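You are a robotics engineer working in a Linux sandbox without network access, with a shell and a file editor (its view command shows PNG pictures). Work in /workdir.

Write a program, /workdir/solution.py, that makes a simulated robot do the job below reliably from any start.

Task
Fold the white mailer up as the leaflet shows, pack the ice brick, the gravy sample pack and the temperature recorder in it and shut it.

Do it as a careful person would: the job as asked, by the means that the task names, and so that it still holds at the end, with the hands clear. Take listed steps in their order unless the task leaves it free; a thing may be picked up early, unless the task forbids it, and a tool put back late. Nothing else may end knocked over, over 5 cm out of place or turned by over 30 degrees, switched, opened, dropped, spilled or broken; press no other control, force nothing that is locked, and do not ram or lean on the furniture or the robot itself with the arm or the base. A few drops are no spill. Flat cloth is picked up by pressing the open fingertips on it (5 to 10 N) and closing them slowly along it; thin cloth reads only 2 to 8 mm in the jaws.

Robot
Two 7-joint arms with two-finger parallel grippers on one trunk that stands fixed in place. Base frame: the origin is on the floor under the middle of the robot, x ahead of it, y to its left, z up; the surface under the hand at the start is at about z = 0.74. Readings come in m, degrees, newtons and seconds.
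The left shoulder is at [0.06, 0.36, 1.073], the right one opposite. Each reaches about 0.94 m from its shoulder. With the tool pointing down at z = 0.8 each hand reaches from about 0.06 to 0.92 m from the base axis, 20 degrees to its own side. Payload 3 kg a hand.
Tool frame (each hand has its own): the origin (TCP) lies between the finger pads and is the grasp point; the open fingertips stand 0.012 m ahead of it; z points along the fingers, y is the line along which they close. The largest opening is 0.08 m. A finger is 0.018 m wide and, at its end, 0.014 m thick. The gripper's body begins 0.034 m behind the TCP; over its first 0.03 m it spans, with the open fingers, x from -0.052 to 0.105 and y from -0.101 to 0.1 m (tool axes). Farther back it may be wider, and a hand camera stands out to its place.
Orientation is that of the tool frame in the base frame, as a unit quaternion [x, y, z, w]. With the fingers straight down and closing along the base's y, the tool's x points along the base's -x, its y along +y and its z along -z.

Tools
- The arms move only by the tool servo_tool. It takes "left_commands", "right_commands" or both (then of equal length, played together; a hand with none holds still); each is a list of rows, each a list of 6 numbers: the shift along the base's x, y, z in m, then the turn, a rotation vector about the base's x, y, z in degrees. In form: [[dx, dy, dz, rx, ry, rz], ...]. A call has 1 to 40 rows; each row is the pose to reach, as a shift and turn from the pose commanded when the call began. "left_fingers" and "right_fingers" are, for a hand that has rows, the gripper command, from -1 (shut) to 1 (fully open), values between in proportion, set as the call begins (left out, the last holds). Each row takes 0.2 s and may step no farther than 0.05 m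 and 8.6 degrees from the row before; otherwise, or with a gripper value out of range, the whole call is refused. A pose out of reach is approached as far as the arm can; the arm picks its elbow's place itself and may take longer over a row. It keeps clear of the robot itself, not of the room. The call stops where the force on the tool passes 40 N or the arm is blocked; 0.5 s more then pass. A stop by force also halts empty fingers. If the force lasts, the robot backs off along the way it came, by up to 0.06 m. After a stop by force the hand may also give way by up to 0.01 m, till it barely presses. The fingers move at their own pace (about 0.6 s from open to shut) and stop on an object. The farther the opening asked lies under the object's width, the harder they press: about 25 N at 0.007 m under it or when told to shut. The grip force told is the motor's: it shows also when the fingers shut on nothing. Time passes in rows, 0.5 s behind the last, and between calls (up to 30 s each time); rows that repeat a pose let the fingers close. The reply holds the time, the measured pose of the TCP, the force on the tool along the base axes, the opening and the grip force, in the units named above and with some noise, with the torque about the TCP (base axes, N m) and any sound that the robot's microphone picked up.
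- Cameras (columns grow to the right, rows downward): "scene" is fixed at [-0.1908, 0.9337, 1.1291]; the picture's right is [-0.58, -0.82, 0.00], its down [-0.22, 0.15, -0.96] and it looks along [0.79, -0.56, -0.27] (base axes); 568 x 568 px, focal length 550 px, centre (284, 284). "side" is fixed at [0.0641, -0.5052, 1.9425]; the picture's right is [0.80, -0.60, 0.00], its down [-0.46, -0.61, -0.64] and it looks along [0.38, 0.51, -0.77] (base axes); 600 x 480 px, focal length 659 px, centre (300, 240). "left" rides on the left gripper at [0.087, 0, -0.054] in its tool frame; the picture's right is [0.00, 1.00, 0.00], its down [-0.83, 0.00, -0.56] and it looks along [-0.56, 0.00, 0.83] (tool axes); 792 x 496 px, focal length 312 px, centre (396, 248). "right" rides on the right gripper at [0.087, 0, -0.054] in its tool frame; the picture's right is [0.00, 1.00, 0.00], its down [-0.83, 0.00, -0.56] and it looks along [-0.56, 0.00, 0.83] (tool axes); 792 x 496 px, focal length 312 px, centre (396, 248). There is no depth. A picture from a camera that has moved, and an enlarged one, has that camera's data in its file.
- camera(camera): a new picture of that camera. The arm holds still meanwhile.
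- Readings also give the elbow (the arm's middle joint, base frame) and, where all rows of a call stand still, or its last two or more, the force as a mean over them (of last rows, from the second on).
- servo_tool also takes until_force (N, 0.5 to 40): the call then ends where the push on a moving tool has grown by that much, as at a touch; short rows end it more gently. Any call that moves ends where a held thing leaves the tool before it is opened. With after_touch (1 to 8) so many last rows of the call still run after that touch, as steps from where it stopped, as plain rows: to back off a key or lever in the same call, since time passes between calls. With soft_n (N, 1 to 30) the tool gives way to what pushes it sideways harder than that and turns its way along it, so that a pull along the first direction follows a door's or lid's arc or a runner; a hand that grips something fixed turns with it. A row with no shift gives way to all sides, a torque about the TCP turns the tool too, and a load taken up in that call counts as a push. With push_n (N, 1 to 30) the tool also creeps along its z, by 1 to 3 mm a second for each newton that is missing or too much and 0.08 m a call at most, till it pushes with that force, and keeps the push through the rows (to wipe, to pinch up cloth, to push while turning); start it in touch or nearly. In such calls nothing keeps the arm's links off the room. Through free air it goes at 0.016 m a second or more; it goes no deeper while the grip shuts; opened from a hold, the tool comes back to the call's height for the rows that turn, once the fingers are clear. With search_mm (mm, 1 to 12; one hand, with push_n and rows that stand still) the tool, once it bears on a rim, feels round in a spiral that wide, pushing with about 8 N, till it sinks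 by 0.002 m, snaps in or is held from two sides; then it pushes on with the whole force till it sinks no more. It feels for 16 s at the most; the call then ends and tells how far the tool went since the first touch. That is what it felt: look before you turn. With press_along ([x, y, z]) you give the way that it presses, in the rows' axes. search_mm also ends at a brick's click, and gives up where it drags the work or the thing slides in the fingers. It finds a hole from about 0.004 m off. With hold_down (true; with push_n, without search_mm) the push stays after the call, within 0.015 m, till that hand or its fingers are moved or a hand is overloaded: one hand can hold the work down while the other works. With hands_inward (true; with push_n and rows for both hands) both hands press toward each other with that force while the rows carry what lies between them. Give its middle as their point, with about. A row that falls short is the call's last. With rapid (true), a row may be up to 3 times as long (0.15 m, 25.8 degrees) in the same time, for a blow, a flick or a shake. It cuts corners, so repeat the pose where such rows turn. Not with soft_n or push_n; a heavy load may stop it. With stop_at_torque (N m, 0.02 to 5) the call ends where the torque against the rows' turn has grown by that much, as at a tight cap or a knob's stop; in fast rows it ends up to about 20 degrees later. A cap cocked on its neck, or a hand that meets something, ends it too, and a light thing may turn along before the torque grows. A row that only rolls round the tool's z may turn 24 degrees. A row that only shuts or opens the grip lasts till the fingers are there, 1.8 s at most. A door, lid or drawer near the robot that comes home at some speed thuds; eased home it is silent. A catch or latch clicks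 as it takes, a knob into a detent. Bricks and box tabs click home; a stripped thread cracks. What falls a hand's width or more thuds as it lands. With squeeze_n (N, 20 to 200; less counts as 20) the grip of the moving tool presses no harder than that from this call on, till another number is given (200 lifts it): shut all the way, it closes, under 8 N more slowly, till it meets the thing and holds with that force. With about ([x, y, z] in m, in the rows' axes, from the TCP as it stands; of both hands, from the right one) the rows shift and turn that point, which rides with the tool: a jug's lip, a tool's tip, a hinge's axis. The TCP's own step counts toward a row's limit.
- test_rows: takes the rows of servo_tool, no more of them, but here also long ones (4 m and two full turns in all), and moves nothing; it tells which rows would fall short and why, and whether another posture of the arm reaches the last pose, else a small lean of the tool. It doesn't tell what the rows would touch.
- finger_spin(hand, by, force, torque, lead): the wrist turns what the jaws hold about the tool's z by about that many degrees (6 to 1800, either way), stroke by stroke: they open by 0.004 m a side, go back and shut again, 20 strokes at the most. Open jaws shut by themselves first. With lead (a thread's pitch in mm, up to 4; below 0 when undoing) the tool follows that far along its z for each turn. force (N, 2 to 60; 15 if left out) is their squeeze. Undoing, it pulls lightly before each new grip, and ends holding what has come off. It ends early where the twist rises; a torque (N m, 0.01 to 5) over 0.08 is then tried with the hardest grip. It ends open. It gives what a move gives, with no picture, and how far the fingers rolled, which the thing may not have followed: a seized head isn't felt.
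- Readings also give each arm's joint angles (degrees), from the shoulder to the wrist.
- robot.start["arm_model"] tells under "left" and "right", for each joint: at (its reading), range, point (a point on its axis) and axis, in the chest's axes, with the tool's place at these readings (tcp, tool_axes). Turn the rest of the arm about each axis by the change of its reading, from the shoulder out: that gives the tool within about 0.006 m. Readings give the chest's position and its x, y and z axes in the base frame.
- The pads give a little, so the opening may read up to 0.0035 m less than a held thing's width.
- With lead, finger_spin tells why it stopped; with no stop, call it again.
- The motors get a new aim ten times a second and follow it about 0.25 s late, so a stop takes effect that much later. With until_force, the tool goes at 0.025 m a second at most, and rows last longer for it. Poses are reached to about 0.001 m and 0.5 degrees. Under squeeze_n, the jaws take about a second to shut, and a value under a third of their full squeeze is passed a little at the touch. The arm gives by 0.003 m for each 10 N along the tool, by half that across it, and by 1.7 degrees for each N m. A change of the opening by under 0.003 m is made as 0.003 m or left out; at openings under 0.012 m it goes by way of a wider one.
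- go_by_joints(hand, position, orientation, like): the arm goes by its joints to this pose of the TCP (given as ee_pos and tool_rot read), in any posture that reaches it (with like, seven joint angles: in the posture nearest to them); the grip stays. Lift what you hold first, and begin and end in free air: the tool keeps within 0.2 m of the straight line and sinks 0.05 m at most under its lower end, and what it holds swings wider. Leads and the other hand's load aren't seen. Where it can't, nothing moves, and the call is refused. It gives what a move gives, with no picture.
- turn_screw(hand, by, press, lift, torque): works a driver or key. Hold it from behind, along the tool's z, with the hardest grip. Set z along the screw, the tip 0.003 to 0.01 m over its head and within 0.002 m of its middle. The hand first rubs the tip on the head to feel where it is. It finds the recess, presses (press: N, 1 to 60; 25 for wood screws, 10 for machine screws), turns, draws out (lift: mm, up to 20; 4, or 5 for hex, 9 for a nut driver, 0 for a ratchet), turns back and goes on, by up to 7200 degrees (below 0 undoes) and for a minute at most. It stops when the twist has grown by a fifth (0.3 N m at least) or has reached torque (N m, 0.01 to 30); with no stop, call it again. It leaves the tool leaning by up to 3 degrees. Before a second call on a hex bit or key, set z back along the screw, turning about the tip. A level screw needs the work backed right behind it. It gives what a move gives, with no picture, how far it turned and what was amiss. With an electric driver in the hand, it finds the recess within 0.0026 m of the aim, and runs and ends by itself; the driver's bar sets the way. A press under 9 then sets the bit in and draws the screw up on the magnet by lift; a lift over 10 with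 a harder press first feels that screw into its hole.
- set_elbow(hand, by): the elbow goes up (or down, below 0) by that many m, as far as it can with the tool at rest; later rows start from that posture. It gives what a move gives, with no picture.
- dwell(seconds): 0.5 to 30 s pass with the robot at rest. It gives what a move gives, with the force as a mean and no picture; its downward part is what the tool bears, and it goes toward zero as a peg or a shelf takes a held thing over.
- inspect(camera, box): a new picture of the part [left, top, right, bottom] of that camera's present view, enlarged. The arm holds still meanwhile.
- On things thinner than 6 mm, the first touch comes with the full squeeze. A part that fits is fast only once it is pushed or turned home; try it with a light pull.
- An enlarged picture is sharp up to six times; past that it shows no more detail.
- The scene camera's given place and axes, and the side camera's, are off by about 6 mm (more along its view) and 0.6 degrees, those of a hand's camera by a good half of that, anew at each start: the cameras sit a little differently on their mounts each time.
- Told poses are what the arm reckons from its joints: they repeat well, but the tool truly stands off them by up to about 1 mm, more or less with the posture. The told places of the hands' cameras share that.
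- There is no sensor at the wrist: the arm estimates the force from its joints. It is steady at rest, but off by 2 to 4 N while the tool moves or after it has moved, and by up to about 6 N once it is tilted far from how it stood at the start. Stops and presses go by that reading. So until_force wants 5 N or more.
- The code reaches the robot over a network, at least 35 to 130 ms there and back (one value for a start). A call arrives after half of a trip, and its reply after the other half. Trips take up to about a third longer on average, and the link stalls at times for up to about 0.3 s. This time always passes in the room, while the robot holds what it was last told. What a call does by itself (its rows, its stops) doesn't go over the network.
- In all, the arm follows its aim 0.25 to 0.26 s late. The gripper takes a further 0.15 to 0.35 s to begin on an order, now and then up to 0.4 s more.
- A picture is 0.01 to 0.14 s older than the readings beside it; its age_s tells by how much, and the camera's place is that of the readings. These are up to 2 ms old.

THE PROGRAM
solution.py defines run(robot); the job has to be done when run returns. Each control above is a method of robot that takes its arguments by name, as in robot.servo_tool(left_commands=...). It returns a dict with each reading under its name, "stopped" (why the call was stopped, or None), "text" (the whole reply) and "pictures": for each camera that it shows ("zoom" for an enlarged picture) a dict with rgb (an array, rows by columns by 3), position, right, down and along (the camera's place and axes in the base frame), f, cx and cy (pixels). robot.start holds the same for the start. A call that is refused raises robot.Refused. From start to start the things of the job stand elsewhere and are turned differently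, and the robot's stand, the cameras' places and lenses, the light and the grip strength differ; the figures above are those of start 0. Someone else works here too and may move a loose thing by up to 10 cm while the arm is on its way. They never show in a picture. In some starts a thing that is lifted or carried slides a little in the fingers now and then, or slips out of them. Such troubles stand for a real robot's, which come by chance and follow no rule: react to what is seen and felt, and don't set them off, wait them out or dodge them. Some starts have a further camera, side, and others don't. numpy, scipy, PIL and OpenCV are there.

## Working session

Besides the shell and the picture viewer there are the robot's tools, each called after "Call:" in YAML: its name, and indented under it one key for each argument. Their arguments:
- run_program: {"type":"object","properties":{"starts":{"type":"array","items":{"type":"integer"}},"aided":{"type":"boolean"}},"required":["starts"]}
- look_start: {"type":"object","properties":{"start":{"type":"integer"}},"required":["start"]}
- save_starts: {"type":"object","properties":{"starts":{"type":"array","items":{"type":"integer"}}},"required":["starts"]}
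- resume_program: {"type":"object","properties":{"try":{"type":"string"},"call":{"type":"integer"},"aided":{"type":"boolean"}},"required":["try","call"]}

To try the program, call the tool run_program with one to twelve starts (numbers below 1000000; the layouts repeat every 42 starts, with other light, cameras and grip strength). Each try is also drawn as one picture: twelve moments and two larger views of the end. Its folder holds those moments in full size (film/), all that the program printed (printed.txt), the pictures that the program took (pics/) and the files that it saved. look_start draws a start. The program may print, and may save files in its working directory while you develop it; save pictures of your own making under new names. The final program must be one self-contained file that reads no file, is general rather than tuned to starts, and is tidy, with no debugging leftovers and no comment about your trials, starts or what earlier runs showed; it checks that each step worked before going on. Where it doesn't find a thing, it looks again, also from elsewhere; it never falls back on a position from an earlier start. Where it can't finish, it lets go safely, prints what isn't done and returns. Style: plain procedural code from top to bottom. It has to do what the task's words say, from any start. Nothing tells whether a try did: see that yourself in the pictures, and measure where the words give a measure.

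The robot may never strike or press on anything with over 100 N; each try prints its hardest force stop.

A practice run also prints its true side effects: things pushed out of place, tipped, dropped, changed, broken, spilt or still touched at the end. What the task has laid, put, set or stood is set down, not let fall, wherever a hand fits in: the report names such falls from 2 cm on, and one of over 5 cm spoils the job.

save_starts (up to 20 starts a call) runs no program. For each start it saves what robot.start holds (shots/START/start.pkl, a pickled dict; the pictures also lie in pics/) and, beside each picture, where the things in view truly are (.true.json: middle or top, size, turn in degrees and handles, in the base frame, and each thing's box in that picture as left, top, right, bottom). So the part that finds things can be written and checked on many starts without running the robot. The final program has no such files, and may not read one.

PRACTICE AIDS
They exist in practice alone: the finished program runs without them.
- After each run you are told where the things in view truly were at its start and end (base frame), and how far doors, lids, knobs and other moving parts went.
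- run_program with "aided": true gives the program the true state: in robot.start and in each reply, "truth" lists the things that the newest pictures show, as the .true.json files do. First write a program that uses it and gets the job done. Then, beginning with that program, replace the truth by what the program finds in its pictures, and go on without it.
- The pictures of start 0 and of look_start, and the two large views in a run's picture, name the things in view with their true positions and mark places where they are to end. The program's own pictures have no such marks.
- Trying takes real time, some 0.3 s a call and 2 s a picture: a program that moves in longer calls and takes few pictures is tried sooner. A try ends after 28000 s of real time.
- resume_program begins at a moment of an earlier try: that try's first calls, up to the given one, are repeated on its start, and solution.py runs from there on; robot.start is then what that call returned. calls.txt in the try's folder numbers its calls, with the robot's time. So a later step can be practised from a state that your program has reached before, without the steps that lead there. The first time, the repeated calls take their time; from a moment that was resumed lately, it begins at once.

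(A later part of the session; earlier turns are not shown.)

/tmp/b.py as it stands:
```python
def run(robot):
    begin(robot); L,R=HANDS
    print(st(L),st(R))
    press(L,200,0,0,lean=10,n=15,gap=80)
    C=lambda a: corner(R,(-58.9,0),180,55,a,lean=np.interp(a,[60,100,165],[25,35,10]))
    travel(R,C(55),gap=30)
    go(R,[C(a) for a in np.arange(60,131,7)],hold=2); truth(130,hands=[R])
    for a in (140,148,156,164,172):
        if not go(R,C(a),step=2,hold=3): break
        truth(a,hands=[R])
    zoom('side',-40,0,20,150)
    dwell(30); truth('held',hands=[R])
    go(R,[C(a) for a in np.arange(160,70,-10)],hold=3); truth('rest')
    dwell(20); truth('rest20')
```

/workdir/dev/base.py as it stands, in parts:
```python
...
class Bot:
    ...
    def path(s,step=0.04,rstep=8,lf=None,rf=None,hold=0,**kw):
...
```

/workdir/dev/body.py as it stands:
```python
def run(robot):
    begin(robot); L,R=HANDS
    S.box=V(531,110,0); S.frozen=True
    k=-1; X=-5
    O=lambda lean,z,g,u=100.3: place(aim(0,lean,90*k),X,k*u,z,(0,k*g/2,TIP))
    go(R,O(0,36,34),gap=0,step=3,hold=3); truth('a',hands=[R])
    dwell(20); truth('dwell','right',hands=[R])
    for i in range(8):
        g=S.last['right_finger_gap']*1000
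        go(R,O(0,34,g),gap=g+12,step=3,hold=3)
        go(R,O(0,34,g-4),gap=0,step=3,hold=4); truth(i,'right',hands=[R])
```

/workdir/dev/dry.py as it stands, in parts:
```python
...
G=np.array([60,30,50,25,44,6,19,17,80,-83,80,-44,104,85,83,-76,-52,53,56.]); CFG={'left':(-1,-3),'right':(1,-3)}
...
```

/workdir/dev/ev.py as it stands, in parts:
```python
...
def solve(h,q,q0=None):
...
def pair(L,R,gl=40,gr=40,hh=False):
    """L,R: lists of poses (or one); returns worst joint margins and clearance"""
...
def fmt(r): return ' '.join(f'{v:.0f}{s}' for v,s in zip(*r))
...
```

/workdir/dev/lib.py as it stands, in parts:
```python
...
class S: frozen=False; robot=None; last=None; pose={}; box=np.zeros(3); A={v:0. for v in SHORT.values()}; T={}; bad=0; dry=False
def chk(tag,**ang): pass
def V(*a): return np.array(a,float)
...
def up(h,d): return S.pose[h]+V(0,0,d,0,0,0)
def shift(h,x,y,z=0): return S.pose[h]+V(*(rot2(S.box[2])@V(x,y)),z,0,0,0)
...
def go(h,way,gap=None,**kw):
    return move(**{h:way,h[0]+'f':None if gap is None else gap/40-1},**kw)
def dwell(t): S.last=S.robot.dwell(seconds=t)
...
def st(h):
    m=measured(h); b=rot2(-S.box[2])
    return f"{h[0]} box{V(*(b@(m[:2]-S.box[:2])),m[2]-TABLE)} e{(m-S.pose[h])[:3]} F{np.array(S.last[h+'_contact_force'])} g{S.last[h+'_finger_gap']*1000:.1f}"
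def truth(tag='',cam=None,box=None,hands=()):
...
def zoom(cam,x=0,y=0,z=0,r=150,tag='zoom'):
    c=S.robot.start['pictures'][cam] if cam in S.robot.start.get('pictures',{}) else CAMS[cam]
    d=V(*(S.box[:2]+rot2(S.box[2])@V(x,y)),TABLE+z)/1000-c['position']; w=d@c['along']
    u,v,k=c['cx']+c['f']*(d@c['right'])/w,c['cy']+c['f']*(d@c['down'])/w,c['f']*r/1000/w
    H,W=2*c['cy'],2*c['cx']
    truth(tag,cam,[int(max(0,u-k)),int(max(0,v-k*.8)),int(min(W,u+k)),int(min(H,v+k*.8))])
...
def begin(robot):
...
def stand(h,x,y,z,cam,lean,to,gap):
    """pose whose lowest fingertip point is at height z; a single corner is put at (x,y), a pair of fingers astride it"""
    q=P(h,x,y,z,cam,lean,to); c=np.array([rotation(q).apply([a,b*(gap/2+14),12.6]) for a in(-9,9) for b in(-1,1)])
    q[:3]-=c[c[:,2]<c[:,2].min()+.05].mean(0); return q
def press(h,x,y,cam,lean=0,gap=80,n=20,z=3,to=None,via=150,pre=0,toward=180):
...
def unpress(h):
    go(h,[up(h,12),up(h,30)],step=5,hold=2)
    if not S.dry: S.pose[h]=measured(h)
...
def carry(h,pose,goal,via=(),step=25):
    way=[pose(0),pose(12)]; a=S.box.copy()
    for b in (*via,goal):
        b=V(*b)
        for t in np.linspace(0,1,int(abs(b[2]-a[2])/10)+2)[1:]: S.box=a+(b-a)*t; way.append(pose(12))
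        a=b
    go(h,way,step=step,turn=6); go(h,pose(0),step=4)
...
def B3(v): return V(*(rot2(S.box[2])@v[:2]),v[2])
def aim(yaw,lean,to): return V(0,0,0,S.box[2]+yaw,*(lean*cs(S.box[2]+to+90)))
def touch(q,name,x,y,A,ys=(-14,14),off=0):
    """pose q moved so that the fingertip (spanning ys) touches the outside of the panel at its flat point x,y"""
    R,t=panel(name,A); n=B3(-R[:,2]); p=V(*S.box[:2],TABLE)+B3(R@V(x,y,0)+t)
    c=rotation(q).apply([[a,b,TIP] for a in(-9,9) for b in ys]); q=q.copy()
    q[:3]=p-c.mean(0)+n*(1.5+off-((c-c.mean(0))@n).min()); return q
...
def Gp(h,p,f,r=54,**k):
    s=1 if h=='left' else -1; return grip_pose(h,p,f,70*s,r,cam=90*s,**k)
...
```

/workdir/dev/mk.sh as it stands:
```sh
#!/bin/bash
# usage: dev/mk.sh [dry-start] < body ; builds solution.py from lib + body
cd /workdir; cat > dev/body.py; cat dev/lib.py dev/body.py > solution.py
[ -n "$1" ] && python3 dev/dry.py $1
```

Call:
resume_program:
  try: "056_start3"
  call: 97
  aided: true

```text
start 3: the program ran to its end; ended at 317 s after 29 calls; force stops 0; side effects: sample box front is still touched; sample box right side is still touched; sample box right inner is still touched; picture: runs/057_start3/film.png
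truly, at the start (base frame, m): white mailer middle [0.541, 0.143, 0.741], turned -26.0 degrees; ice brick middle [0.419, -0.265, 0.748], turned 35.0 degrees; white mailer inside top [0.543, 0.146, 0.743], turned -26.0 degrees; gravy sample pack middle [0.68, -0.27, 0.748], turned -150.0 degrees; temperature recorder middle [0.562, -0.197, 0.748], turned 64.0 degrees; white mailer right back ear middle [0.691, 0.173, 0.741], turned to 0.0 degrees (shut 90.0, open 0.0); white mailer back wall middle [0.582, 0.227, 0.741], turned to -0.0 degrees (shut 90.0, open 0.0); white mailer right lid wing middle [0.723, 0.261, 0.741], turned to 0.0 degrees (shut 90.0, open 0.0); white mailer right outer wall middle [0.661, 0.085, 0.741], turned to -0.0 degrees (shut 90.0, open 0.0); white mailer lid middle [0.622, 0.31, 0.741], turned to -0.0 degrees (shut 90.0, open 0.0); white mailer right wall top middle [0.695, 0.069, 0.741], turned to 0.0 degrees (shut 90.0, open 0.0); white mailer right inner wall middle [0.729, 0.052, 0.741], turned to 0.0 degrees (shut 90.0, open 0.0); white mailer right front ear middle [0.61, 0.007, 0.741], turned to -0.0 degrees (shut 90.0, open 0.0); white mailer left back ear middle [0.472, 0.279, 0.741], turned to 0.0 degrees (shut 90.0, open 0.0); white mailer front wall middle [0.501, 0.059, 0.741], turned to 0.0 degrees (shut 90.0, open 0.0); white mailer tuck flap middle [0.66, 0.389, 0.741], turned to -0.0 degrees (shut 90.0, open 0.0)
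truly, at the end (base frame, m): white mailer middle [0.531, 0.105, 0.742], turned -91.0 degrees; ice brick middle [0.419, -0.265, 0.748], turned 35.0 degrees; white mailer inside top [0.535, 0.105, 0.744], turned -91.0 degrees; gravy sample pack middle [0.68, -0.27, 0.748], turned -150.0 degrees; temperature recorder middle [0.562, -0.197, 0.748], turned 64.0 degrees; white mailer right inner wall middle [0.53, 0.014, 0.781], turned to 121.0 degrees (shut 90.0, open 0.0); white mailer right outer wall middle [0.53, 0.007, 0.777], turned to 90.4 degrees (shut 90.0, open 0.0); white mailer right front ear middle [0.496, 0.011, 0.776], turned to 89.9 degrees (shut 90.0, open 0.0); white mailer right wall top middle [0.53, 0.011, 0.813], turned to 58.6 degrees (shut 90.0, open 0.0); white mailer right back ear middle [0.567, 0.01, 0.778], turned to 90.0 degrees (shut 90.0, open 0.0); white mailer left front ear middle [0.472, 0.227, 0.776], turned to 0.0 degrees (shut 90.0, open 0.0); white mailer front wall middle [0.471, 0.106, 0.777], turned to 88.0 degrees (shut 90.0, open 0.0); white mailer left outer wall middle [0.532, 0.238, 0.742], turned to 0.2 degrees (shut 90.0, open 0.0); white mailer right lid wing middle [0.602, -0.008, 0.867], turned to 10.9 degrees (shut 90.0, open 0.0); white mailer back wall middle [0.595, 0.105, 0.776], turned to 81.9 degrees (shut 90.0, open 0.0); white mailer left wall top middle [0.532, 0.276, 0.742], turned to 1.1 degrees (shut 90.0, open 0.0)
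truly, parts that move: white mailer right back ear turns from 90 (shut) to 0 (open) degrees: 0 at the start, 0 to 99.5 on the way, 90 at the end; white mailer back wall turns from 90 (shut) to 0 (open) degrees: -0 at the start, -0 to 90.5 on the way, 81.9 at the end; white mailer right lid wing turns from 90 (shut) to 0 (open) degrees: 0 at the start, 0 to 10.9 on the way, 10.9 at the end; white mailer right outer wall turns from 90 (shut) to 0 (open) degrees: -0 at the start, -0 to 90.4 on the way, 90.4 at the end; white mailer lid turns from 90 (shut) to 0 (open) degrees: -0 at the start, -0 to 3.5 on the way, 1.3 at the end; white mailer right wall top turns from 90 (shut) to 0 (open) degrees: 0 at the start, 0 to 60.1 on the way, 58.6 at the end; white mailer right inner wall turns from 90 (shut) to 0 (open) degrees: 0 at the start, 0 to 123.6 on the way, 121 at the end; white mailer right front ear turns from 90 (shut) to 0 (open) degrees: -0 at the start, -0 to 90.1 on the way, 89.9 at the end
```

```bash
cd /workdir; cat $(ls -d runs/*|tail -1)/log.txt
```

```text
[begin]  M(531,107,1) th0 tilt0 Ri=112 Ro=90 Rt=30 RFe=90 RBe=89 F=88 B=73 Rw=11
[a]  d(0,-2,1) th0 tilt0 Ri=112 Ro=90 Rt=31 RFe=90 RBe=89 F=88 B=73 Rw=11 r box[ -4.4 -83.9  50.5] e[ 0.6 -0.6  1.9] F[-1.9  4.5 16.2] g35.0
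[dwell]  d(0,2,1) th0 tilt0 Ri=124 Ro=90 Rt=54 RFe=90 RBe=90 F=89 Rw=11 B=80 r box[ -3.1 -91.6  46.8] e[ 1.9 -8.3 -1.8] F[ -1.9 -10.6  10.6] g9.4
[1]  d(0,-4,2) th-1 tilt1 Ri=122 Ro=90 RFe=90 Rt=58 RBe=90 F=88 Rw=11 B=82 r box[ -6.2 -98.3  41.8] e[-1.2 -0.4 -4.8] F[0.4 7.3 5.2] g8.7
[2]  d(0,-5,2) th-1 tilt1 Ri=122 Ro=90 RFe=90 Rt=58 RBe=90 F=88 Rw=11 B=82 r box[ -6.1 -98.5  42. ] e[-1.1 -0.6 -4.6] F[-2.4  9.6  2.4] g8.7
[3]  d(-1,-5,2) th-1 tilt1 Ri=121 Ro=90 RFe=90 Rt=58 RBe=90 F=88 Rw=11 B=82 r box[ -6.3 -99.   42.2] e[-1.3 -1.1 -4.4] F[-1.1  8.1  3.3] g8.7
[4]  d(-1,-5,2) th-1 tilt1 Ri=122 Ro=90 RFe=90 Rt=58 RBe=90 F=88 Rw=11 B=82 r box[ -6.2 -98.7  42. ] e[-1.2 -0.8 -4.6] F[-1.3  6.7  2.9] g8.7
[5]  d(-1,-5,2) th-1 tilt1 Ri=121 Ro=90 RFe=90 Rt=58 RBe=90 F=88 Rw=11 B=82 r box[ -6.2 -98.8  42. ] e[-1.2 -0.9 -4.6] F[-1.   8.1  2.6] g8.7
[6]  d(0,-5,2) th-1 tilt1 Ri=121 Ro=90 RFe=90 Rt=58 RBe=90 F=88 Rw=11 B=82 r box[ -5.7 -98.7  42.1] e[-0.7 -0.8 -4.5] F[-1.4  9.7  2.6] g8.7
[7]  d(0,-5,2) th-1 tilt1 Ri=121 Ro=90 RFe=90 Rt=59 RBe=90 F=88 Rw=11 B=82 r box[ -5.9 -98.6  42.1] e[-0.9 -0.7 -4.5] F[-1.1  8.2  2. ] g8.7
```

```bash
cd /workdir; tail -28 runs/057_start3/calls.txt | head -12; dev/mk.sh <<'EOF'
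def run(robot):
    begin(robot); L,R=HANDS
    S.box=V(531,110,0); S.frozen=True
    go(R,shift(R,0,4),step=2,hold=2); truth('a','right',hands=[R])
    for n in (15,25,25,25):
        go(R,S.pose[R],hold=25,push_n=n); truth(n,'right',hands=[R])
    go(R,S.pose[R],gap=16,hold=25,push_n=25); truth('g16','right',hands=[R])
    go(R,S.pose[R],gap=0,hold=25,push_n=25); truth('g0','right',hands=[R])
    go(R,S.pose[R],gap=50,hold=4); truth('open','right',hands=[R])
    go(R,up(R,70),step=15); truth('off','right',hands=[R])
EOF
```

```text
99 270.4 s camera
100 271.8 s servo_tool
101 292.3 s dwell
102 292.4 s camera
103 294.6 s servo_tool
104 296.1 s servo_tool
105 296.2 s camera
106 297.6 s servo_tool
107 299.1 s servo_tool
108 299.2 s camera
109 300.5 s servo_tool
110 302.1 s servo_tool
```

Call:
resume_program:
  try: "057_start3"
  call: 104
  aided: true

```text
start 3: the program ran to its end; ended at 338 s after 20 calls; force stops 0; side effects: sample box front is still touched; picture: runs/058_start3/film.png
truly, at the start (base frame, m): white mailer middle [0.541, 0.143, 0.741], turned -26.0 degrees; ice brick middle [0.419, -0.265, 0.748], turned 35.0 degrees; white mailer inside top [0.543, 0.146, 0.743], turned -26.0 degrees; gravy sample pack middle [0.68, -0.27, 0.748], turned -150.0 degrees; temperature recorder middle [0.562, -0.197, 0.748], turned 64.0 degrees; white mailer right back ear middle [0.691, 0.173, 0.741], turned to 0.0 degrees (shut 90.0, open 0.0); white mailer back wall middle [0.582, 0.227, 0.741], turned to -0.0 degrees (shut 90.0, open 0.0); white mailer right lid wing middle [0.723, 0.261, 0.741], turned to 0.0 degrees (shut 90.0, open 0.0); white mailer right outer wall middle [0.661, 0.085, 0.741], turned to -0.0 degrees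 (shut 90.0, open 0.0); white mailer lid middle [0.622, 0.31, 0.741], turned to -0.0 degrees (shut 90.0, open 0.0); white mailer right wall top middle [0.695, 0.069, 0.741], turned to 0.0 degrees (shut 90.0, open 0.0); white mailer right inner wall middle [0.729, 0.052, 0.741], turned to 0.0 degrees (shut 90.0, open 0.0); white mailer right front ear middle [0.61, 0.007, 0.741], turned to -0.0 degrees (shut 90.0, open 0.0); white mailer left back ear middle [0.472, 0.279, 0.741], turned to 0.0 degrees (shut 90.0, open 0.0); white mailer front wall middle [0.501, 0.059, 0.741], turned to 0.0 degrees (shut 90.0, open 0.0); white mailer tuck flap middle [0.66, 0.389, 0.741], turned to -0.0 degrees (shut 90.0, open 0.0)
truly, at the end (base frame, m): white mailer middle [0.531, 0.109, 0.742], turned -90.0 degrees; ice brick middle [0.419, -0.265, 0.748], turned 35.0 degrees; white mailer inside top [0.535, 0.109, 0.743], turned -90.0 degrees; gravy sample pack middle [0.68, -0.27, 0.748], turned -150.0 degrees; temperature recorder middle [0.562, -0.197, 0.748], turned 64.0 degrees; white mailer right inner wall middle [0.531, -0.001, 0.811], turned to 72.8 degrees (shut 90.0, open 0.0); white mailer left front ear middle [0.471, 0.23, 0.775], turned to 0.0 degrees (shut 90.0, open 0.0); white mailer right wall top middle [0.531, -0.034, 0.798], turned to 40.7 degrees (shut 90.0, open 0.0); white mailer right front ear middle [0.497, 0.012, 0.776], turned to 85.3 degrees (shut 90.0, open 0.0); white mailer right outer wall middle [0.531, -0.012, 0.769], turned to 50.2 degrees (shut 90.0, open 0.0); white mailer right back ear middle [0.571, 0.008, 0.779], turned to 78.2 degrees (shut 90.0, open 0.0); white mailer front wall middle [0.471, 0.109, 0.776], turned to 88.2 degrees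 (shut 90.0, open 0.0); white mailer right lid wing middle [0.609, -0.004, 0.867], turned to 10.9 degrees (shut 90.0, open 0.0); white mailer left outer wall middle [0.531, 0.242, 0.742], turned to 0.1 degrees (shut 90.0, open 0.0); white mailer left wall top middle [0.531, 0.28, 0.742], turned to 1.0 degrees (shut 90.0, open 0.0); white mailer lid middle [0.613, 0.109, 0.866], turned to 0.3 degrees (shut 90.0, open 0.0)
truly, parts that move: white mailer right back ear turns from 90 (shut) to 0 (open) degrees: 0 at the start, 0 to 78.2 on the way, 78.2 at the end; white mailer back wall turns from 90 (shut) to 0 (open) degrees: -0 at the start, -0 to 82.9 on the way, 79.6 at the end; white mailer right lid wing turns from 90 (shut) to 0 (open) degrees: 0 at the start, 0 to 10.9 on the way, 10.9 at the end; white mailer right outer wall turns from 90 (shut) to 0 (open) degrees: -0 at the start, -0 to 90.4 on the way, 50.2 at the end; white mailer lid turns from 90 (shut) to 0 (open) degrees: -0 at the start, -0 to 0.4 on the way, 0.3 at the end; white mailer right wall top turns from 90 (shut) to 0 (open) degrees: 0 at the start, 0 to 71.5 on the way, 40.7 at the end; white mailer right inner wall turns from 90 (shut) to 0 (open) degrees: 0 at the start, 0 to 123.6 on the way, 72.8 at the end; white mailer right front ear turns from 90 (shut) to 0 (open) degrees: -0 at the start, -0 to 90 on the way, 85.3 at the end
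```

```bash
cd /workdir; cat $(ls -d runs/*|tail -1)/log.txt
```

```text
[begin]  M(531,105,2) th-1 tilt1 Ri=123 Ro=90 RFe=90 Rt=56 F=88 B=81
[a]  d(0,-3,2) th0 tilt1 Ri=122 Ro=90 RFe=90 Rt=57 F=88 B=81 r box[ -5.7 -97.3  41.9] e[ 0.4 -2.5 -0.1] F[-1.4  3.5  5.4] g8.5
[15]  d(0,-2,2) th0 tilt0 Ri=120 Ro=90 RFe=90 Rt=59 F=88 B=82 r box[ -4.9 -96.4  41.3] e[ 1.2 -1.6 -0.7] F[-4.1  0.6 14.3] g8.7
[25]  d(1,-2,2) th0 tilt0 Ri=120 Ro=90 RFe=90 Rt=60 F=88 B=82 r box[ -4.7 -96.1  41.2] e[ 1.4 -1.3 -0.8] F[-5.1 -1.1 24.2] g8.7
[25]  d(1,-2,2) th0 tilt0 Ri=119 Ro=90 RFe=90 Rt=60 F=88 B=82 r box[ -4.5 -95.9  41.1] e[ 1.6 -1.1 -0.9] F[-5.1 -1.3 24.3] g8.7
[25]  d(1,-2,2) th0 tilt0 Ri=119 Ro=90 RFe=90 Rt=61 F=88 B=82 r box[ -4.5 -95.6  41. ] e[ 1.6 -0.8 -1. ] F[-4.9 -1.6 24.3] g8.7
[g16]  d(1,-1,2) th0 tilt0 Ro=90 Ri=105 RFe=90 Rt=70 F=88 B=83 r box[ -4.1 -95.1  39.9] e[ 2.  -0.3 -2.1] F[-1.9  1.3 23.7] g16.1
[g0]  d(1,-1,2) th0 tilt0 Ri=109 Ro=90 RFe=90 Rt=72 F=88 B=83 r box[ -3.8 -95.3  39.9] e[ 2.3 -0.5 -2.1] F[-4.8 -1.3 26.6] g9.0
[open]  d(0,-1,2) th0 tilt0 Ro=89 Ri=95 RFe=90 Rt=60 F=88 B=83 r box[ -4.3 -94.9  41.4] e[ 1.8 -0.1 -0.6] F[-0.9  0.7  1.3] g49.7
[off]  d(0,-1,2) th0 tilt0 Ri=73 Rt=41 RFe=85 Ro=50 F=88 Rw=11 B=80 r box[ -5.7 -99.2  96.7] e[  0.4  -4.4 -15.3] F[-0.4  2.7  1.3] g49.7
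```

```bash
cd /workdir; tail -20 runs/058_start3/calls.txt | tr '\n' ';'; dev/mk.sh <<'EOF'
def run(robot):
    begin(robot); L,R=HANDS
    S.box=V(531,110,0); S.frozen=True
    go(R,S.pose[R],gap=13,hold=5,push_n=30,hold_down=True); truth('g13','right',hands=[R])
    for i in range(3): dwell(20); print([l for l in S.last['text'].split('\n') if 'ound' in l or 'click' in l]); truth(i,'right',hands=[R])
    for i in range(3):
        go(R,S.pose[R],gap=30,hold=8,push_n=30); truth('g30','right',hands=[R])
        go(R,S.pose[R],gap=12,hold=8,push_n=30); truth('g12','right',hands=[R])
    for i in range(2):
        go(R,[shift(R,0,-4),shift(R,0,2)]*4+[S.pose[R]],step=3,push_n=30); truth('wig','right',hands=[R])
    go(R,S.pose[R],gap=0,hold=25,push_n=30); truth('g0','right',hands=[R])
    go(R,S.pose[R],gap=50,hold=4); truth('open','right',hands=[R])
    go(R,up(R,70),step=15); truth('off','right',hands=[R])
EOF
```

```text
105 296.2 s camera;106 296.3 s camera;107 297.6 s servo_tool;108 297.7 s camera;109 303.5 s servo_tool;110 303.5 s camera;111 309.3 s servo_tool;112 309.4 s camera;113 315.1 s servo_tool;114 315.2 s camera;115 321.0 s servo_tool;116 321.0 s camera;117 327.2 s servo_tool;118 327.3 s camera;119 333.4 s servo_tool;120 333.5 s camera;121 336.5 s servo_tool;122 336.6 s camera;123 338.1 s servo_tool;124 338.2 s camera;
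```

Call:
resume_program:
  try: "058_start3"
  call: 117
  aided: true

```text
start 3: the program ran to its end; ended at 421 s after 32 calls; force stops 1, the hardest at 40 N; side effects: sample box front is still touched; picture: runs/059_start3/film.png
truly, at the start (base frame, m): white mailer middle [0.541, 0.143, 0.741], turned -26.0 degrees; ice brick middle [0.419, -0.265, 0.748], turned 35.0 degrees; white mailer inside top [0.543, 0.146, 0.743], turned -26.0 degrees; gravy sample pack middle [0.68, -0.27, 0.748], turned -150.0 degrees; temperature recorder middle [0.562, -0.197, 0.748], turned 64.0 degrees; white mailer right back ear middle [0.691, 0.173, 0.741], turned to 0.0 degrees (shut 90.0, open 0.0); white mailer back wall middle [0.582, 0.227, 0.741], turned to -0.0 degrees (shut 90.0, open 0.0); white mailer right lid wing middle [0.723, 0.261, 0.741], turned to 0.0 degrees (shut 90.0, open 0.0); white mailer right outer wall middle [0.661, 0.085, 0.741], turned to -0.0 degrees (shut 90.0, open 0.0); white mailer lid middle [0.622, 0.31, 0.741], turned to -0.0 degrees (shut 90.0, open 0.0); white mailer right wall top middle [0.695, 0.069, 0.741], turned to 0.0 degrees (shut 90.0, open 0.0); white mailer right inner wall middle [0.729, 0.052, 0.741], turned to 0.0 degrees (shut 90.0, open 0.0); white mailer right front ear middle [0.61, 0.007, 0.741], turned to -0.0 degrees (shut 90.0, open 0.0); white mailer left back ear middle [0.472, 0.279, 0.741], turned to 0.0 degrees (shut 90.0, open 0.0); white mailer front wall middle [0.501, 0.059, 0.741], turned to 0.0 degrees (shut 90.0, open 0.0); white mailer tuck flap middle [0.66, 0.389, 0.741], turned to -0.0 degrees (shut 90.0, open 0.0)
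truly, at the end (base frame, m): white mailer middle [0.531, 0.109, 0.742], turned -90.0 degrees; ice brick middle [0.419, -0.265, 0.748], turned 35.0 degrees; white mailer inside top [0.535, 0.109, 0.743], turned -90.0 degrees; gravy sample pack middle [0.68, -0.27, 0.748], turned -150.0 degrees; temperature recorder middle [0.562, -0.197, 0.748], turned 64.0 degrees; white mailer right inner wall middle [0.532, -0.001, 0.811], turned to 72.6 degrees (shut 90.0, open 0.0); white mailer left front ear middle [0.471, 0.23, 0.776], turned to 0.0 degrees (shut 90.0, open 0.0); white mailer right wall top middle [0.532, -0.034, 0.798], turned to 40.6 degrees (shut 90.0, open 0.0); white mailer front wall middle [0.472, 0.109, 0.777], turned to 88.1 degrees (shut 90.0, open 0.0); white mailer right front ear middle [0.498, 0.012, 0.776], turned to 85.2 degrees (shut 90.0, open 0.0); white mailer right back ear middle [0.572, 0.008, 0.779], turned to 77.9 degrees (shut 90.0, open 0.0); white mailer right lid wing middle [0.61, -0.003, 0.867], turned to 10.9 degrees (shut 90.0, open 0.0); white mailer right outer wall middle [0.532, -0.012, 0.769], turned to 50.0 degrees (shut 90.0, open 0.0); white mailer left outer wall middle [0.531, 0.242, 0.742], turned to 0.1 degrees (shut 90.0, open 0.0); white mailer left wall top middle [0.531, 0.28, 0.742], turned to 0.9 degrees (shut 90.0, open 0.0); white mailer lid middle [0.615, 0.109, 0.866], turned to 0.3 degrees (shut 90.0, open 0.0)
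truly, parts that move: white mailer right back ear turns from 90 (shut) to 0 (open) degrees: 0 at the start, 0 to 90.5 on the way, 77.9 at the end; white mailer back wall turns from 90 (shut) to 0 (open) degrees: -0 at the start, -0 to 82.8 on the way, 82.7 at the end; white mailer right lid wing turns from 90 (shut) to 0 (open) degrees: 0 at the start, 0 to 10.9 on the way, 10.9 at the end; white mailer right outer wall turns from 90 (shut) to 0 (open) degrees: -0 at the start, -0 to 90.4 on the way, 50 at the end; white mailer lid turns from 90 (shut) to 0 (open) degrees: -0 at the start, -0 to 0.3 on the way, 0.3 at the end; white mailer right wall top turns from 90 (shut) to 0 (open) degrees: 0 at the start, 0 to 70.5 on the way, 40.6 at the end; white mailer right inner wall turns from 90 (shut) to 0 (open) degrees: 0 at the start, 0 to 123.4 on the way, 72.6 at the end; white mailer right front ear turns from 90 (shut) to 0 (open) degrees: -0 at the start, -0 to 90.1 on the way, 85.2 at the end
```

```bash
cd /workdir; cat $(ls -d runs/*|tail -1)/log.txt
```

```text
[begin]  M(532,109,2) th0 tilt0 Ro=90 Ri=105 RFe=90 Rt=70 RBe=90 F=88 B=83
[g13]  d(1,-1,2) th0 tilt0 Ri=106 Ro=90 RFe=90 Rt=69 RBe=90 F=88 B=83 r box[ -3.8 -94.4  40.1] e[0.4 0.7 0.1] F[-3.  -0.4 29.6] g14.0
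[]
[]
[1]  d(1,-1,2) th0 tilt0 Ri=107 Ro=90 RFe=90 Rt=69 RBe=90 F=88 B=83 r box[ -3.5 -94.7  40.2] e[0.7 0.4 0.2] F[-2.3  0.  29.5] g13.3
[]
[2]  d(1,-1,2) th0 tilt0 Ri=107 Ro=90 RFe=90 Rt=70 RBe=90 F=88 B=83 r box[ -3.2 -94.5  40. ] e[1.  0.6 0. ] F[-3.1 -1.2 31.5] g13.1
[g30]  d(1,-1,2) th0 tilt0 Ri=106 Ro=90 RFe=90 Rt=70 RBe=90 F=88 B=83 r box[ -3.1 -94.9  40. ] e[1.1 0.2 0. ] F[-1.3  0.8 28.3] g30.1
[g12]  d(1,-1,2) th0 tilt0 Ri=107 Ro=90 RFe=90 Rt=70 RBe=90 F=88 B=83 r box[ -3.1 -94.4  40.1] e[1.1 0.7 0.1] F[-3.8 -0.2 30.8] g12.6
[g30]  d(1,-1,2) th0 tilt0 Ri=106 Ro=90 RFe=90 Rt=70 RBe=90 F=88 B=83 r box[ -3.  -94.5  40. ] e[1.2 0.6 0. ] F[-5.6 -1.3 33. ] g29.7
[g12]  d(1,-1,2) th0 tilt0 Ri=107 Ro=90 RFe=90 Rt=70 RBe=90 F=88 B=83 r box[ -2.9 -94.2  40.1] e[1.3 0.9 0.1] F[-3.6  0.5 31.4] g12.2
[g30]  d(1,-1,2) th0 tilt0 Ri=106 Ro=90 RFe=90 Rt=70 RBe=90 F=88 B=83 r box[ -2.8 -94.7  40. ] e[1.4 0.4 0. ] F[-5.3  0.4 33.6] g30.1
[g12]  d(1,-1,2) th0 tilt0 Ri=107 Ro=90 RFe=90 Rt=70 RBe=90 F=88 B=83 r box[ -2.7 -94.4  40.1] e[1.5 0.7 0.1] F[-1.5  2.6 28.1] g12.6
[wig]  d(1,-1,2) th0 tilt0 Ri=107 Ro=90 RFe=90 Rt=70 RBe=90 F=88 B=83 r box[ -2.7 -94.4  40.1] e[1.5 0.7 0.1] F[-0.4  3.2 28.2] g12.4
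[wig]  d(1,-1,2) th0 tilt0 Ri=107 Ro=90 RFe=90 Rt=70 RBe=90 F=88 B=83 r box[ -2.6 -94.3  40.1] e[1.6 0.8 0.1] F[-2.2  2.1 30.3] g12.4
  stopped: stopped in row 1 (right hand): the force on the tool passed its limit at 40 of 26 l box[-59.5  70.4  56.2] e[ 0.2  1.1 -0.1] F[ 0.3 -0.4 -1.3] g2.5 r box[ -3.3 -94.8  40.3] e[0.9 0.3 0.3] F[0.  2.2 3.2] g9.0
[g0]  d(0,-1,2) th0 tilt0 Ri=110 Ro=90 RFe=90 Rt=70 RBe=90 F=88 B=83 r box[ -3.3 -94.8  40.3] e[0. 0. 0.] F[0.  2.2 3.2] g9.0
[open]  d(1,-1,2) th0 tilt0 Ro=90 Ri=94 RFe=90 Rt=61 RBe=90 F=88 B=83 r box[ -2.6 -95.5  41.1] e[ 0.7 -0.7  0.8] F[0.  1.5 3.7] g50.6
[off]  d(0,-1,2) th0 tilt0 Ri=73 Rt=41 F=88 RFe=85 RBe=78 Rw=11 Ro=50 r box[ -2.5 -95.8 109.7] e[ 0.8 -1.  -0.6] F[ 0.7  1.5 -1. ] g50.4
```

```bash
cd /workdir
cat dev/ev.py; sed -n 60,117p dev/dry.py; cat runs/051_start3/log.txt | head -30; cat runs/051_start3/calls.txt | sed -n 15,50p | awk '{printf "%s:%s:%s ", $1,$2,substr($4,1,3)}'
```

```text
import sys; sys.path.insert(0,'/workdir/dev')
import numpy as np
from lib import *
from kin import fk,ik,AM
from dry import armarm,handhand,handcard
Q0={'left':np.array([-25,10,0,125,0,35,-70.]),'right':np.array([25,10,0,125,0,35,70.])}
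def solve(h,q,q0=None):
    p=q[:3]/1000; R=rotation(q)
    if q0 is None:
        q0=Q0[h].copy(); v=q.copy(); v[3]=yaw_mid(h,q[:2]); v[4:]=0; v[2]=max(v[2],900)
        q0[0]=np.degrees(np.arctan2(q[1]-(360 if h=='left' else -360),q[0]-60)); q0[6]=0
        for t in (0,.35,.7): w=v+(q-v)*t; q0,e=ik(h,w[:3]/1000,rotation(w),q0,iters=15)
    j,e=ik(h,p,R,q0,iters=30); rg=np.array(AM[h]['range'])
    m=np.minimum(j-rg[:,0],rg[:,1]-j); m[3]=min(m[3],j[3]-35)
    return j,(m.min() if e<1e-3 else -50-e*1000),m.argmin()
def pair(L,R,gl=40,gr=40,hh=False):
    """L,R: lists of poses (or one); returns worst joint margins and clearance"""
    L=np.atleast_2d(L);R=np.atleast_2d(R); jl=jr=None; out=[1e9,1e9,1e9]; w=['','','']
    for i in range(max(len(L),len(R))):
        if i<len(L): jl,ml,kl=solve('left',L[i],jl)
        if i<len(R): jr,mr,kr=solve('right',R[i],jr)
        d,t=armarm(jl,jr)
        if hh:
            a,b=L[min(i,len(L)-1)],R[min(i,len(R)-1)]
            d2,t2=handhand((a[:3],rotation(a).as_matrix(),gl),(b[:3],rotation(b).as_matrix(),gr))
            if d2<d: d,t=d2,t2
        for k,(v,s) in enumerate(((ml,f'j{kl+1}'),(mr,f'j{kr+1}'),(d,t))):
            if v<out[k]: out[k]=v; w[k]=s
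    return out,w
def fmt(r): return ' '.join(f'{v:.0f}{s}' for v,s in zip(*r))
if __name__=='__main__': print(AM['left']['range'])
        T={}
        for c in('scene','side','left','right'):
            for t in json.load(open(f'/workdir/shots/{n}/pics/000_{c}.true.json'))['things']: T[t['name']]=t
        st['truth']=[t for t in T.values() if 'now' not in t]; s.n=0
    def rep(s):
        r={'text':'time_s','stopped':None,'pictures':s.start['pictures']}
        for h in CFG: r.update({h+'_ee_pos':s.p[h],h+'_tool_rot':s.R[h].as_quat(),h+'_contact_force':[0,0,0],h+'_finger_gap':s.g[h]/1000,h+'_joint angles':list(s.q[h]),h+'_wrist_torque':[0,0,0]})
        return r
    def camera(s,**k): return s.rep()
    inspect=dwell=camera
    def hand(s,h): return (s.p[h]*1000,s.R[h].as_matrix(),s.g[h])
    def servo_tool(s,**k):
        s.n+=1; hs=[h for h in CFG if h+'_commands' in k]; p0=dict(s.p); R0=dict(s.R); W={}
        def note(key,v,t):
            if key not in W or v<W[key][0]: W[key]=(v,t)
        for h in CFG:
            if h+'_fingers' in k: s.g[h]=(k[h+'_fingers']+1)*40
        N=len(k[hs[0]+'_commands'])
        for i in range(N):
            for h in hs:
                r=k[h+'_commands'][i]; s.p[h]=p0[h]+r[:3]; s.R[h]=Rot.from_rotvec(r[3:],degrees=True)*R0[h]
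            if i%3 and i<N-1: continue
            for h in hs:
                s.q[h],e=ik(h,s.p[h],s.R[h],s.q[h],iters=30)
                if e>1e-3: note(h+' reach',-e*1000,f'row {i} {s.q[h].round()}')
                if abs(s.q[h][5])<20: note(h+' j6',abs(s.q[h][5]),f'row {i} {s.q[h].round()}')
                p,R,g=s.hand(h)
                for n,pts in samples(parts(g)).items():
                    z=(pts@R.T+p)[:,2].min()-740
                    if z<8 and not n.startswith('tip'): note(h+' table',z,n)
            d,t=armarm(s.q['left'],s.q['right'])
            if d<12: note('arm',d,t+f' row {i}/{N}')
            if np.linalg.norm(s.p['left']-s.p['right'])<.27:
                d,t=handhand(s.hand('left'),s.hand('right'))
                if d<12: note('hand',d,t+f' row {i}/{N}')
        if W:
            f=sys._getframe()
            while f.f_code.co_name!='run' and not f.f_code.co_name.startswith(('step','fold_','do_')): f=f.f_back
            D=REP.setdefault(f.f_lineno,{})
            for a,b in W.items():
                if a not in D or b[0]<D[a][0]: D[a]=b
        return s.rep()
if __name__=='__main__':
    import os
    sp=importlib.util.spec_from_file_location('sol','/workdir/solution.py'); m=importlib.util.module_from_spec(sp); sp.loader.exec_module(m)
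    os.chdir('/tmp'); r=Dry(int(sys.argv[1])); m.S.dry=True
    def chk(tag,**ang):
        m.S.A.update(ang)
        if tag=='q': print(armarm(r.q['left'],r.q['right']),r.q['left'].round(),r.q['right'].round(),frame('left',r.q['left'])[2].round(),frame('right',r.q['right'])[2].round(),file=sys.__stdout__); return
        for h in CFG:
            o=handcard(r.hand(h),{k:v for k,v in m.S.A.items()},m.S.box)
            o=[x for x in o if not (x.startswith(('tip','fin')) and '/F:' in x and r.g[h]<1)]
            if o: print('  chk',tag,h,' '.join(o),file=sys.__stdout__)
    m.chk=chk
    m.run(r)
    src=open('/workdir/solution.py').read().split('\n')
    for l,W in REP.items(): print('!!',src[l-1].strip()[:50],{a:(round(b[0]),b[1]) for a,b in W.items()},file=sys.__stdout__)
    print('dry done',r.n,'calls',file=sys.__stdout__)
[begin]  M(538,141,1) th64 tilt0 F=62
[pinch]  M(538,142,2) th64 tilt0 F=62 l box[-84.4  70.1  49.9] e[-0.2  0.8  0.6] F[ 3.  -2.3  1.5] g2.3
[flip1]  d(68,-1,60) th-50 tilt98 F=18 B=98 l box[101.   69.5 167.3] e[-1.   0.4  2.3] F[ 0.9 -1.   4.5] g2.5 r box[223.4   3.1  17.7] e[ 0.   0.  -0.1] F[ 0.8 -1.  26.3] g80.0
[130]  d(98,0,48) th45 tilt129 F=20 B=129 l box[181.5  70.6 121. ] e[0.3 1.2 2.4] F[ 1.  -1.2  7.1] g2.5
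[135]  d(100,0,44) th45 tilt135 F=15 B=134 l box[188.9  70.4 113.5] e[0.2 0.7 2.1] F[ 0.9 -2.1  4.6] g2.5
[140]  d(104,-1,42) th45 tilt140 F=12 lid=2 Lo=-2 B=138 l box[196.2  70.5 106.8] e[0.2 0.9 3.3] F[-1.3 -2.2  8.9] g2.5
[143]  d(105,-1,43) th45 tilt143 F=13 lid=4 Lo=-3 B=138 l box[202.2  70.5 101. ] e[0.7 1.4 4.8] F[-0.3  0.5 12.4] g3.0
[held]  d(105,-1,43) th45 tilt143 F=13 lid=4 Lo=-3 B=138 l box[202.   70.4 100.8] e[0.7 1.2 4.6] F[-0.3  0.1 11.6] g3.0
[down]  d(1,-1,3) th45 tilt1 F=84 B=66 l box[-63.7  70.5  56.9] e[-0.4  0.3  0.9] F[ 0.1 -0.6  0.5] g2.5
[zoom]  d(0,-1,2) th0 tilt1 F=88 B=66
[RFe]  d(1,-1,2) th0 tilt1 RFe=132 F=88 B=67
[RBe]  d(3,1,2) th1 tilt0 RBe=126 F=87 RFe=77 Rw=11 B=76
[zoom]  d(1,0,2) th0 tilt0 F=88 RBe=73 Rw=11 RFe=77
[end]  d(1,0,2) th0 tilt0 F=88 RBe=73 Rw=11 RFe=77
15:45.4:dwe 16:47.1:ser 17:48.0:ser 18:50.4:ser 19:50.4:cam 20:50.6:cam 21:52.1:ser 22:55.1:ser 23:59.0:ser 24:60.8:ser 25:63.4:ser 26:65.3:ser 27:71.1:ser 28:72.0:ser 29:77.6:ser 30:79.2:ser 31:81.3:ser 32:82.9:ser 33:91.4:ser 34:92.8:ser 35:99.3:dwe 36:101.7:ser 37:104.0:ser 38:107.4:ser 39:112.4:ser 40:113.3:ser 41:118.9:ser 42:120.4:ser 43:122.0:ser 44:123.6:ser 45:149.1:dwe 46:156.3:ser 47:159.2:ser 48:160.2:ser 49:160.2:ins 50:166.4:ser 
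```

```bash
cd /workdir; cat >> dev/lib.py <<'EOF'
def Bp(b,y=0,off=0,gap=50):
    r=np.interp(b,[75,118],[135,56]); q=aim(0,90-np.clip(b-63,2,84),0)
    return touch(q,'B',58.9+r,y,{'B':b},ys=(-gap/2-14,gap/2+14),off=off)
EOF
cat > /tmp/s.py <<'EOF'
import sys; sys.path.insert(0,'/workdir/dev')
from ev import *
for th in (-50,-65,-80,-95):
  for x in (490,540):
    for y in (120,200):
        S.box=V(x,y,th)
        R=[Bp(b) for b in (45,60,75,90,105,120,135,150)]
        o=[]
        for cam in (90,):
            L=stand('left',0,205,3,cam,15,90,80)
            o.append(fmt(pair(L,R)))
        j=None;J=[]
        for q in R: j,m,k=solve('right',q,j); J.append(j[5])
        L=Gp('left',0,60)
        print(th,x,y,o,np.round(J),fmt(pair(L,R[:3])))
EOF
python3 /tmp/s.py
```

```text
-50 490 120 ['53j2 32j2 53j6/l7'] [100.  98.  88.  74.  60.  48.  40.  36.] 11j6 32j2 164handL/handL
-50 490 200 ['55j2 27j2 44j6/l7'] [96. 93. 84. 71. 59. 50. 44. 43.] 3j7 27j2 164handL/handL
-50 540 120 ['46j2 12j4 53j6/l7'] [105. 101.  92.  78.  65.  53.  45.  41.] 17j6 12j4 164handL/handL
-50 540 200 ['48j2 -104j4 -15j6/l7'] [102. 108. 105. 102.  97.  93.  91.  89.] 22j6 -72j4 166handL/handL
-65 490 120 ['46j2 25j7 46j6/l7'] [87. 85. 75. 61. 47. 37. 32. 34.] 25j4 47j2 164handL/handL
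-65 490 200 ['49j2 18j7 41j6/l7'] [81. 79. 69. 55. 44. 37. 37. 41.] 3j7 43j2 164handL/handL
-65 540 120 ['38j2 27j7 44j6/l7'] [88. 86. 77. 63. 51. 41. 38. 38.] 31j6 40j2 164handL/handL
-65 540 200 ['41j2 20j7 40j6/l7'] [82. 80. 71. 58. 48. 42. 42. 46.] 31j7 36j2 164handL/handL
-80 490 120 ['39j2 12j7 41j6/l7'] [79. 77. 66. 49. 34. 25. 25. 32.] 34j4 51j4 164handL/handL
-80 490 200 ['44j2 4j7 40j6/l7'] [71. 68. 57. 41. 29. 24. 30. 39.] 9j7 52j2 164handL/handL
-80 540 120 ['31j4 13j7 40j6/l7'] [77. 75. 65. 49. 36. 29. 30. 36.] 43j4 51j2 164handL/handL
-80 540 200 ['36j2 6j7 40j6/l7'] [69. 67. 57. 43. 32. 29. 35. 43.] 27j7 47j2 164handL/handL
-95 490 120 ['34j2 3j7 40j6/l7'] [76. 74. 61. 41. 23. 12. 19. 33.] 33j7 39j4 164handL/handL
-95 490 200 ['40j2 3j7 42j6/l7'] [66. 63. 49. 30. 12. 10. 23. 47.] 13j7 45j4 164handL/handL
-95 540 120 ['18j4 3j7 43j6/l7'] [71. 69. 57. 38. 22. 16. 23. 36.] 38j7 47j4 164handL/handL
-95 540 200 ['31j4 3j7 45j6/l7'] [61. 58. 46. 27. 14. 16. 28. 51.] 22j7 52j2 164handL/handL
```

```bash
cd /workdir; cat >> dev/lib.py <<'EOF'
def push_back_wall(top=150,wait=15):
    L,R=HANDS; G=lambda *a,**k: Gp(L,*a,**k)
    go(L,[G(x,np.interp(x,[0,65],[88,50]),dz=.7) for x in np.r_[60:9:-5,6,3,1.5,0]],step=15,hold=2); zoom('side',0,0,40,200,'down')
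    go(L,[G(0,x,dz=.7) for x in (95,104)],hold=2); dwell(5); go(L,[G(0,x,dz=.7) for x in (90,75,64)]); go(L,G(0,64,dz=.7),gap=80,hold=4); go(L,G(0,64,r=110),step=20)
    S.frozen=False; zoom('side',0,0,40,200,'free'); S.frozen=True
    press(L,0,205,90,lean=15,n=20,gap=80,via=230)
    b0=50 if S.dry else S.A['B']-6
    q=Bp(b0,40); go(R,[q+V(*B3(V(90,0,130)),0,0,0),q+V(*B3(V(90,0,0)),0,0,0),q],gap=50,step=25); chk('b0',B=b0)
    for a,b in((b0,90),(90,120),(120,138)):
        go(R,[Bp(x,40) for x in np.linspace(a,b,7)],step=12,hold=1); truth(b,hands=[R]); chk(b,B=b)
    for b in (143,148,153,158,163,168):
        go(R,Bp(138,40)+V(*B3(V(-.3,0,-1)*(b-138)*.9),0,0,0),step=2,hold=3); truth(b,hands=[R])
        if S.A['B']>=top-1: break
    dwell(wait); zoom('side',0,0,40,200,'held')
    go(R,[Bp(x,40) for x in np.linspace(138,75,10)],step=12); go(R,shift(R,70,0),step=25); zoom('side',0,0,40,200,'rest')
    unpress(L); go(L,up(L,100)); dwell(10); zoom('side',0,0,40,200,'rest')
EOF
dev/mk.sh 3 <<'EOF'
def run(robot):
    begin(robot); L,R=HANDS
    S.box=V(520,160,-50); S.frozen=True
    if S.dry: go(R,stand(R,225,0,40,-50,22,-50,80)); go(L,Gp(L,65,50))
    else: S.pose[L]=Gp(L,65,np.interp(65,[60,75],[55,38]),push=1.8); print(st(L))
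    go(R,[shift(R,100,-30,60)])
    push_back_wall(148)
EOF
```

```text
  chk b0 left tip1/Li:-0 tip-1/Li:-0
  chk b0 right tip1/lid:2 tip-1/lid:2 cam/tuck:-13 strut/tuck:3
  chk 90 left tip1/Li:-0 tip-1/Li:-0
  chk 90 right tip1/lid:2 tip-1/lid:2
  chk 120 left tip1/Li:-0 tip-1/Li:-0
  chk 120 right tip1/B:1 tip-1/B:1 tip1/lid:4 tip-1/lid:4
  chk 138 left tip1/Li:-0 tip-1/Li:-0
  chk 138 right tip1/B:1 tip-1/B:1 tip1/lid:4 tip-1/lid:4
!! push_back_wall(148) {'left j6': (0, 'row 0 [ -75.   23.   71.  157.  -20.    0. -128.]'), 'right reach': (-78, 'row 24 [  1.  96.  74.  18.   2. 107.  71.]')}
dry done 26 calls
```

```bash
cd /workdir; python3 - <<'EOF'
s=open('dev/lib.py').read()
s=s.replace("r=np.interp(b,[75,118],[135,56])","r=np.interp(b,[65,118],[165,56])")
s=s.replace("""    go(L,[G(0,x,dz=.7) for x in (95,104)],hold=2)""","""    carry(L,lambda z:G(0,88,dz=z*.6+.7),(525,140,-65))
    go(L,[G(0,x,dz=.7) for x in (95,104)],hold=2)""")
s=s.replace("[q+V(*B3(V(90,0,130)),0,0,0),q+V(*B3(V(90,0,0)),0,0,0),q]","[q+V(*B3(V(75,-30,30)),0,0,0),q+V(*B3(V(30,0,0)),0,0,0),q]")
open('dev/lib.py','w').write(s)
EOF
dev/mk.sh 3 <<'EOF'
def run(robot):
    begin(robot); L,R=HANDS
    S.box=V(520,160,-50); S.frozen=True
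    if S.dry: go(R,stand(R,225,0,40,-50,22,-50,80)); go(L,Gp(L,65,50))
    else: S.pose[L]=Gp(L,65,np.interp(65,[60,75],[55,38]),push=1.8); print(st(L))
    go(R,[shift(R,80,-60,40)])
    push_back_wall(148)
EOF
```

```text
  chk b0 left tip1/Li:-0 tip-1/Li:-0
  chk b0 right tip1/lid:1 tip-1/lid:1
  chk 90 left tip1/Li:-0 tip-1/Li:-0
  chk 90 right tip1/lid:2 tip-1/lid:2
  chk 120 left tip1/Li:-0 tip-1/Li:-0
  chk 120 right tip1/B:1 tip-1/B:1 tip1/lid:4 tip-1/lid:4
  chk 138 left tip1/Li:-0 tip-1/Li:-0
  chk 138 right tip1/B:1 tip-1/B:1 tip1/lid:4 tip-1/lid:4
!! push_back_wall(148) {'left j6': (0, 'row 5 [ -41.   37.   44.  142.  -10.    0. -150.]')}
dry done 28 calls
```

```bash
cd /workdir; python3 - <<'EOF'
s=open('dev/lib.py').read()
s=s.replace("go(L,[G(0,x,dz=.7) for x in (90,75,64)]); go(L,G(0,64,dz=.7),gap=80,hold=4); go(L,G(0,64,r=110),step=20)","go(L,[G(0,x,dz=.7) for x in (95,86,80)]); go(L,G(0,80,dz=.7),gap=80,hold=4); go(L,up(L,60),step=20)")
s=s.replace("for x in (95,104)],hold=2","for x in (95,102,108)],hold=2")
open('dev/lib.py','w').write(s)
EOF
cp dev/body.py /tmp/b.py; dev/mk.sh 3 < /tmp/b.py | grep -v chk
```

```text
!! push_back_wall(148) {'left j6': (14, 'row 4 [ -17.   27.   27.  137.  -14.   14. -135.]')}
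dry done 28 calls
```

Call:
resume_program:
  try: "051_start3"
  call: 37
  aided: true

```text
start 3: the program ran to its end; ended at 194 s after 35 calls; force stops 0; side effects: none; picture: runs/060_start3/film.png
truly, at the start (base frame, m): white mailer middle [0.541, 0.143, 0.741], turned -26.0 degrees; ice brick middle [0.419, -0.265, 0.748], turned 35.0 degrees; white mailer inside top [0.543, 0.146, 0.743], turned -26.0 degrees; gravy sample pack middle [0.68, -0.27, 0.748], turned -150.0 degrees; temperature recorder middle [0.562, -0.197, 0.748], turned 64.0 degrees; white mailer right back ear middle [0.691, 0.173, 0.741], turned to 0.0 degrees (shut 90.0, open 0.0); white mailer back wall middle [0.582, 0.227, 0.741], turned to -0.0 degrees (shut 90.0, open 0.0); white mailer right lid wing middle [0.723, 0.261, 0.741], turned to 0.0 degrees (shut 90.0, open 0.0); white mailer right outer wall middle [0.661, 0.085, 0.741], turned to -0.0 degrees (shut 90.0, open 0.0); white mailer lid middle [0.622, 0.31, 0.741], turned to -0.0 degrees (shut 90.0, open 0.0); white mailer right wall top middle [0.695, 0.069, 0.741], turned to 0.0 degrees (shut 90.0, open 0.0); white mailer right inner wall middle [0.729, 0.052, 0.741], turned to 0.0 degrees (shut 90.0, open 0.0); white mailer right front ear middle [0.61, 0.007, 0.741], turned to -0.0 degrees (shut 90.0, open 0.0); white mailer left back ear middle [0.472, 0.279, 0.741], turned to 0.0 degrees (shut 90.0, open 0.0); white mailer front wall middle [0.501, 0.059, 0.741], turned to 0.0 degrees (shut 90.0, open 0.0); white mailer tuck flap middle [0.66, 0.389, 0.741], turned to -0.0 degrees (shut 90.0, open 0.0)
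truly, at the end (base frame, m): white mailer middle [0.522, 0.137, 0.741], turned -156.0 degrees; ice brick middle [0.419, -0.265, 0.748], turned 35.0 degrees; white mailer inside top [0.524, 0.133, 0.743], turned -156.0 degrees; gravy sample pack middle [0.672, -0.219, 0.748], turned -150.0 degrees; temperature recorder middle [0.562, -0.197, 0.748], turned 64.0 degrees; white mailer left lid wing middle [0.647, 0.132, 0.868], turned to 0.2 degrees (shut 90.0, open 0.0); white mailer left inner wall middle [0.712, 0.222, 0.742], turned to 0.1 degrees (shut 90.0, open 0.0); white mailer left wall top middle [0.678, 0.206, 0.742], turned to -0.1 degrees (shut 90.0, open 0.0); white mailer lid middle [0.545, 0.086, 0.868], turned to 0.4 degrees (shut 90.0, open 0.0); white mailer left back ear middle [0.659, 0.123, 0.775], turned to -23.5 degrees (shut 90.0, open 0.0); white mailer left outer wall middle [0.643, 0.191, 0.742], turned to 0.0 degrees (shut 90.0, open 0.0); white mailer left front ear middle [0.602, 0.255, 0.77], turned to 0.0 degrees (shut 90.0, open 0.0); white mailer tuck flap middle [0.544, 0.088, 0.956], turned to -0.3 degrees (shut 90.0, open 0.0); white mailer back wall middle [0.546, 0.083, 0.776], turned to 91.4 degrees (shut 90.0, open 0.0); white mailer right lid wing middle [0.442, 0.04, 0.868], turned to 0.2 degrees (shut 90.0, open 0.0); white mailer right back ear middle [0.441, 0.025, 0.775], turned to -23.5 degrees (shut 90.0, open 0.0)
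truly, parts that move: white mailer right back ear turns from 90 (shut) to 0 (open) degrees: 0 at the start, -45.7 to 0.1 on the way, -23.5 at the end; white mailer back wall turns from 90 (shut) to 0 (open) degrees: -0 at the start, -0 to 152.4 on the way, 91.4 at the end; white mailer right lid wing turns from 90 (shut) to 0 (open) degrees: 0 at the start, 0 to 0.2 on the way, 0.2 at the end; white mailer right outer wall turns from 90 (shut) to 0 (open) degrees: -0 at the start, -0.1 to 0.3 on the way, 0.3 at the end; white mailer lid turns from 90 (shut) to 0 (open) degrees: -0 at the start, -2.9 to 3.6 on the way, 0.4 at the end; white mailer right wall top turns from 90 (shut) to 0 (open) degrees: 0 at the start, 0 to 0 on the way, -0 at the end; white mailer right inner wall turns from 90 (shut) to 0 (open) degrees: 0 at the start, 0 to 0 on the way, 0 at the end; white mailer right front ear turns from 90 (shut) to 0 (open) degrees: -0 at the start, -0 to -0 on the way, 0 at the end
```

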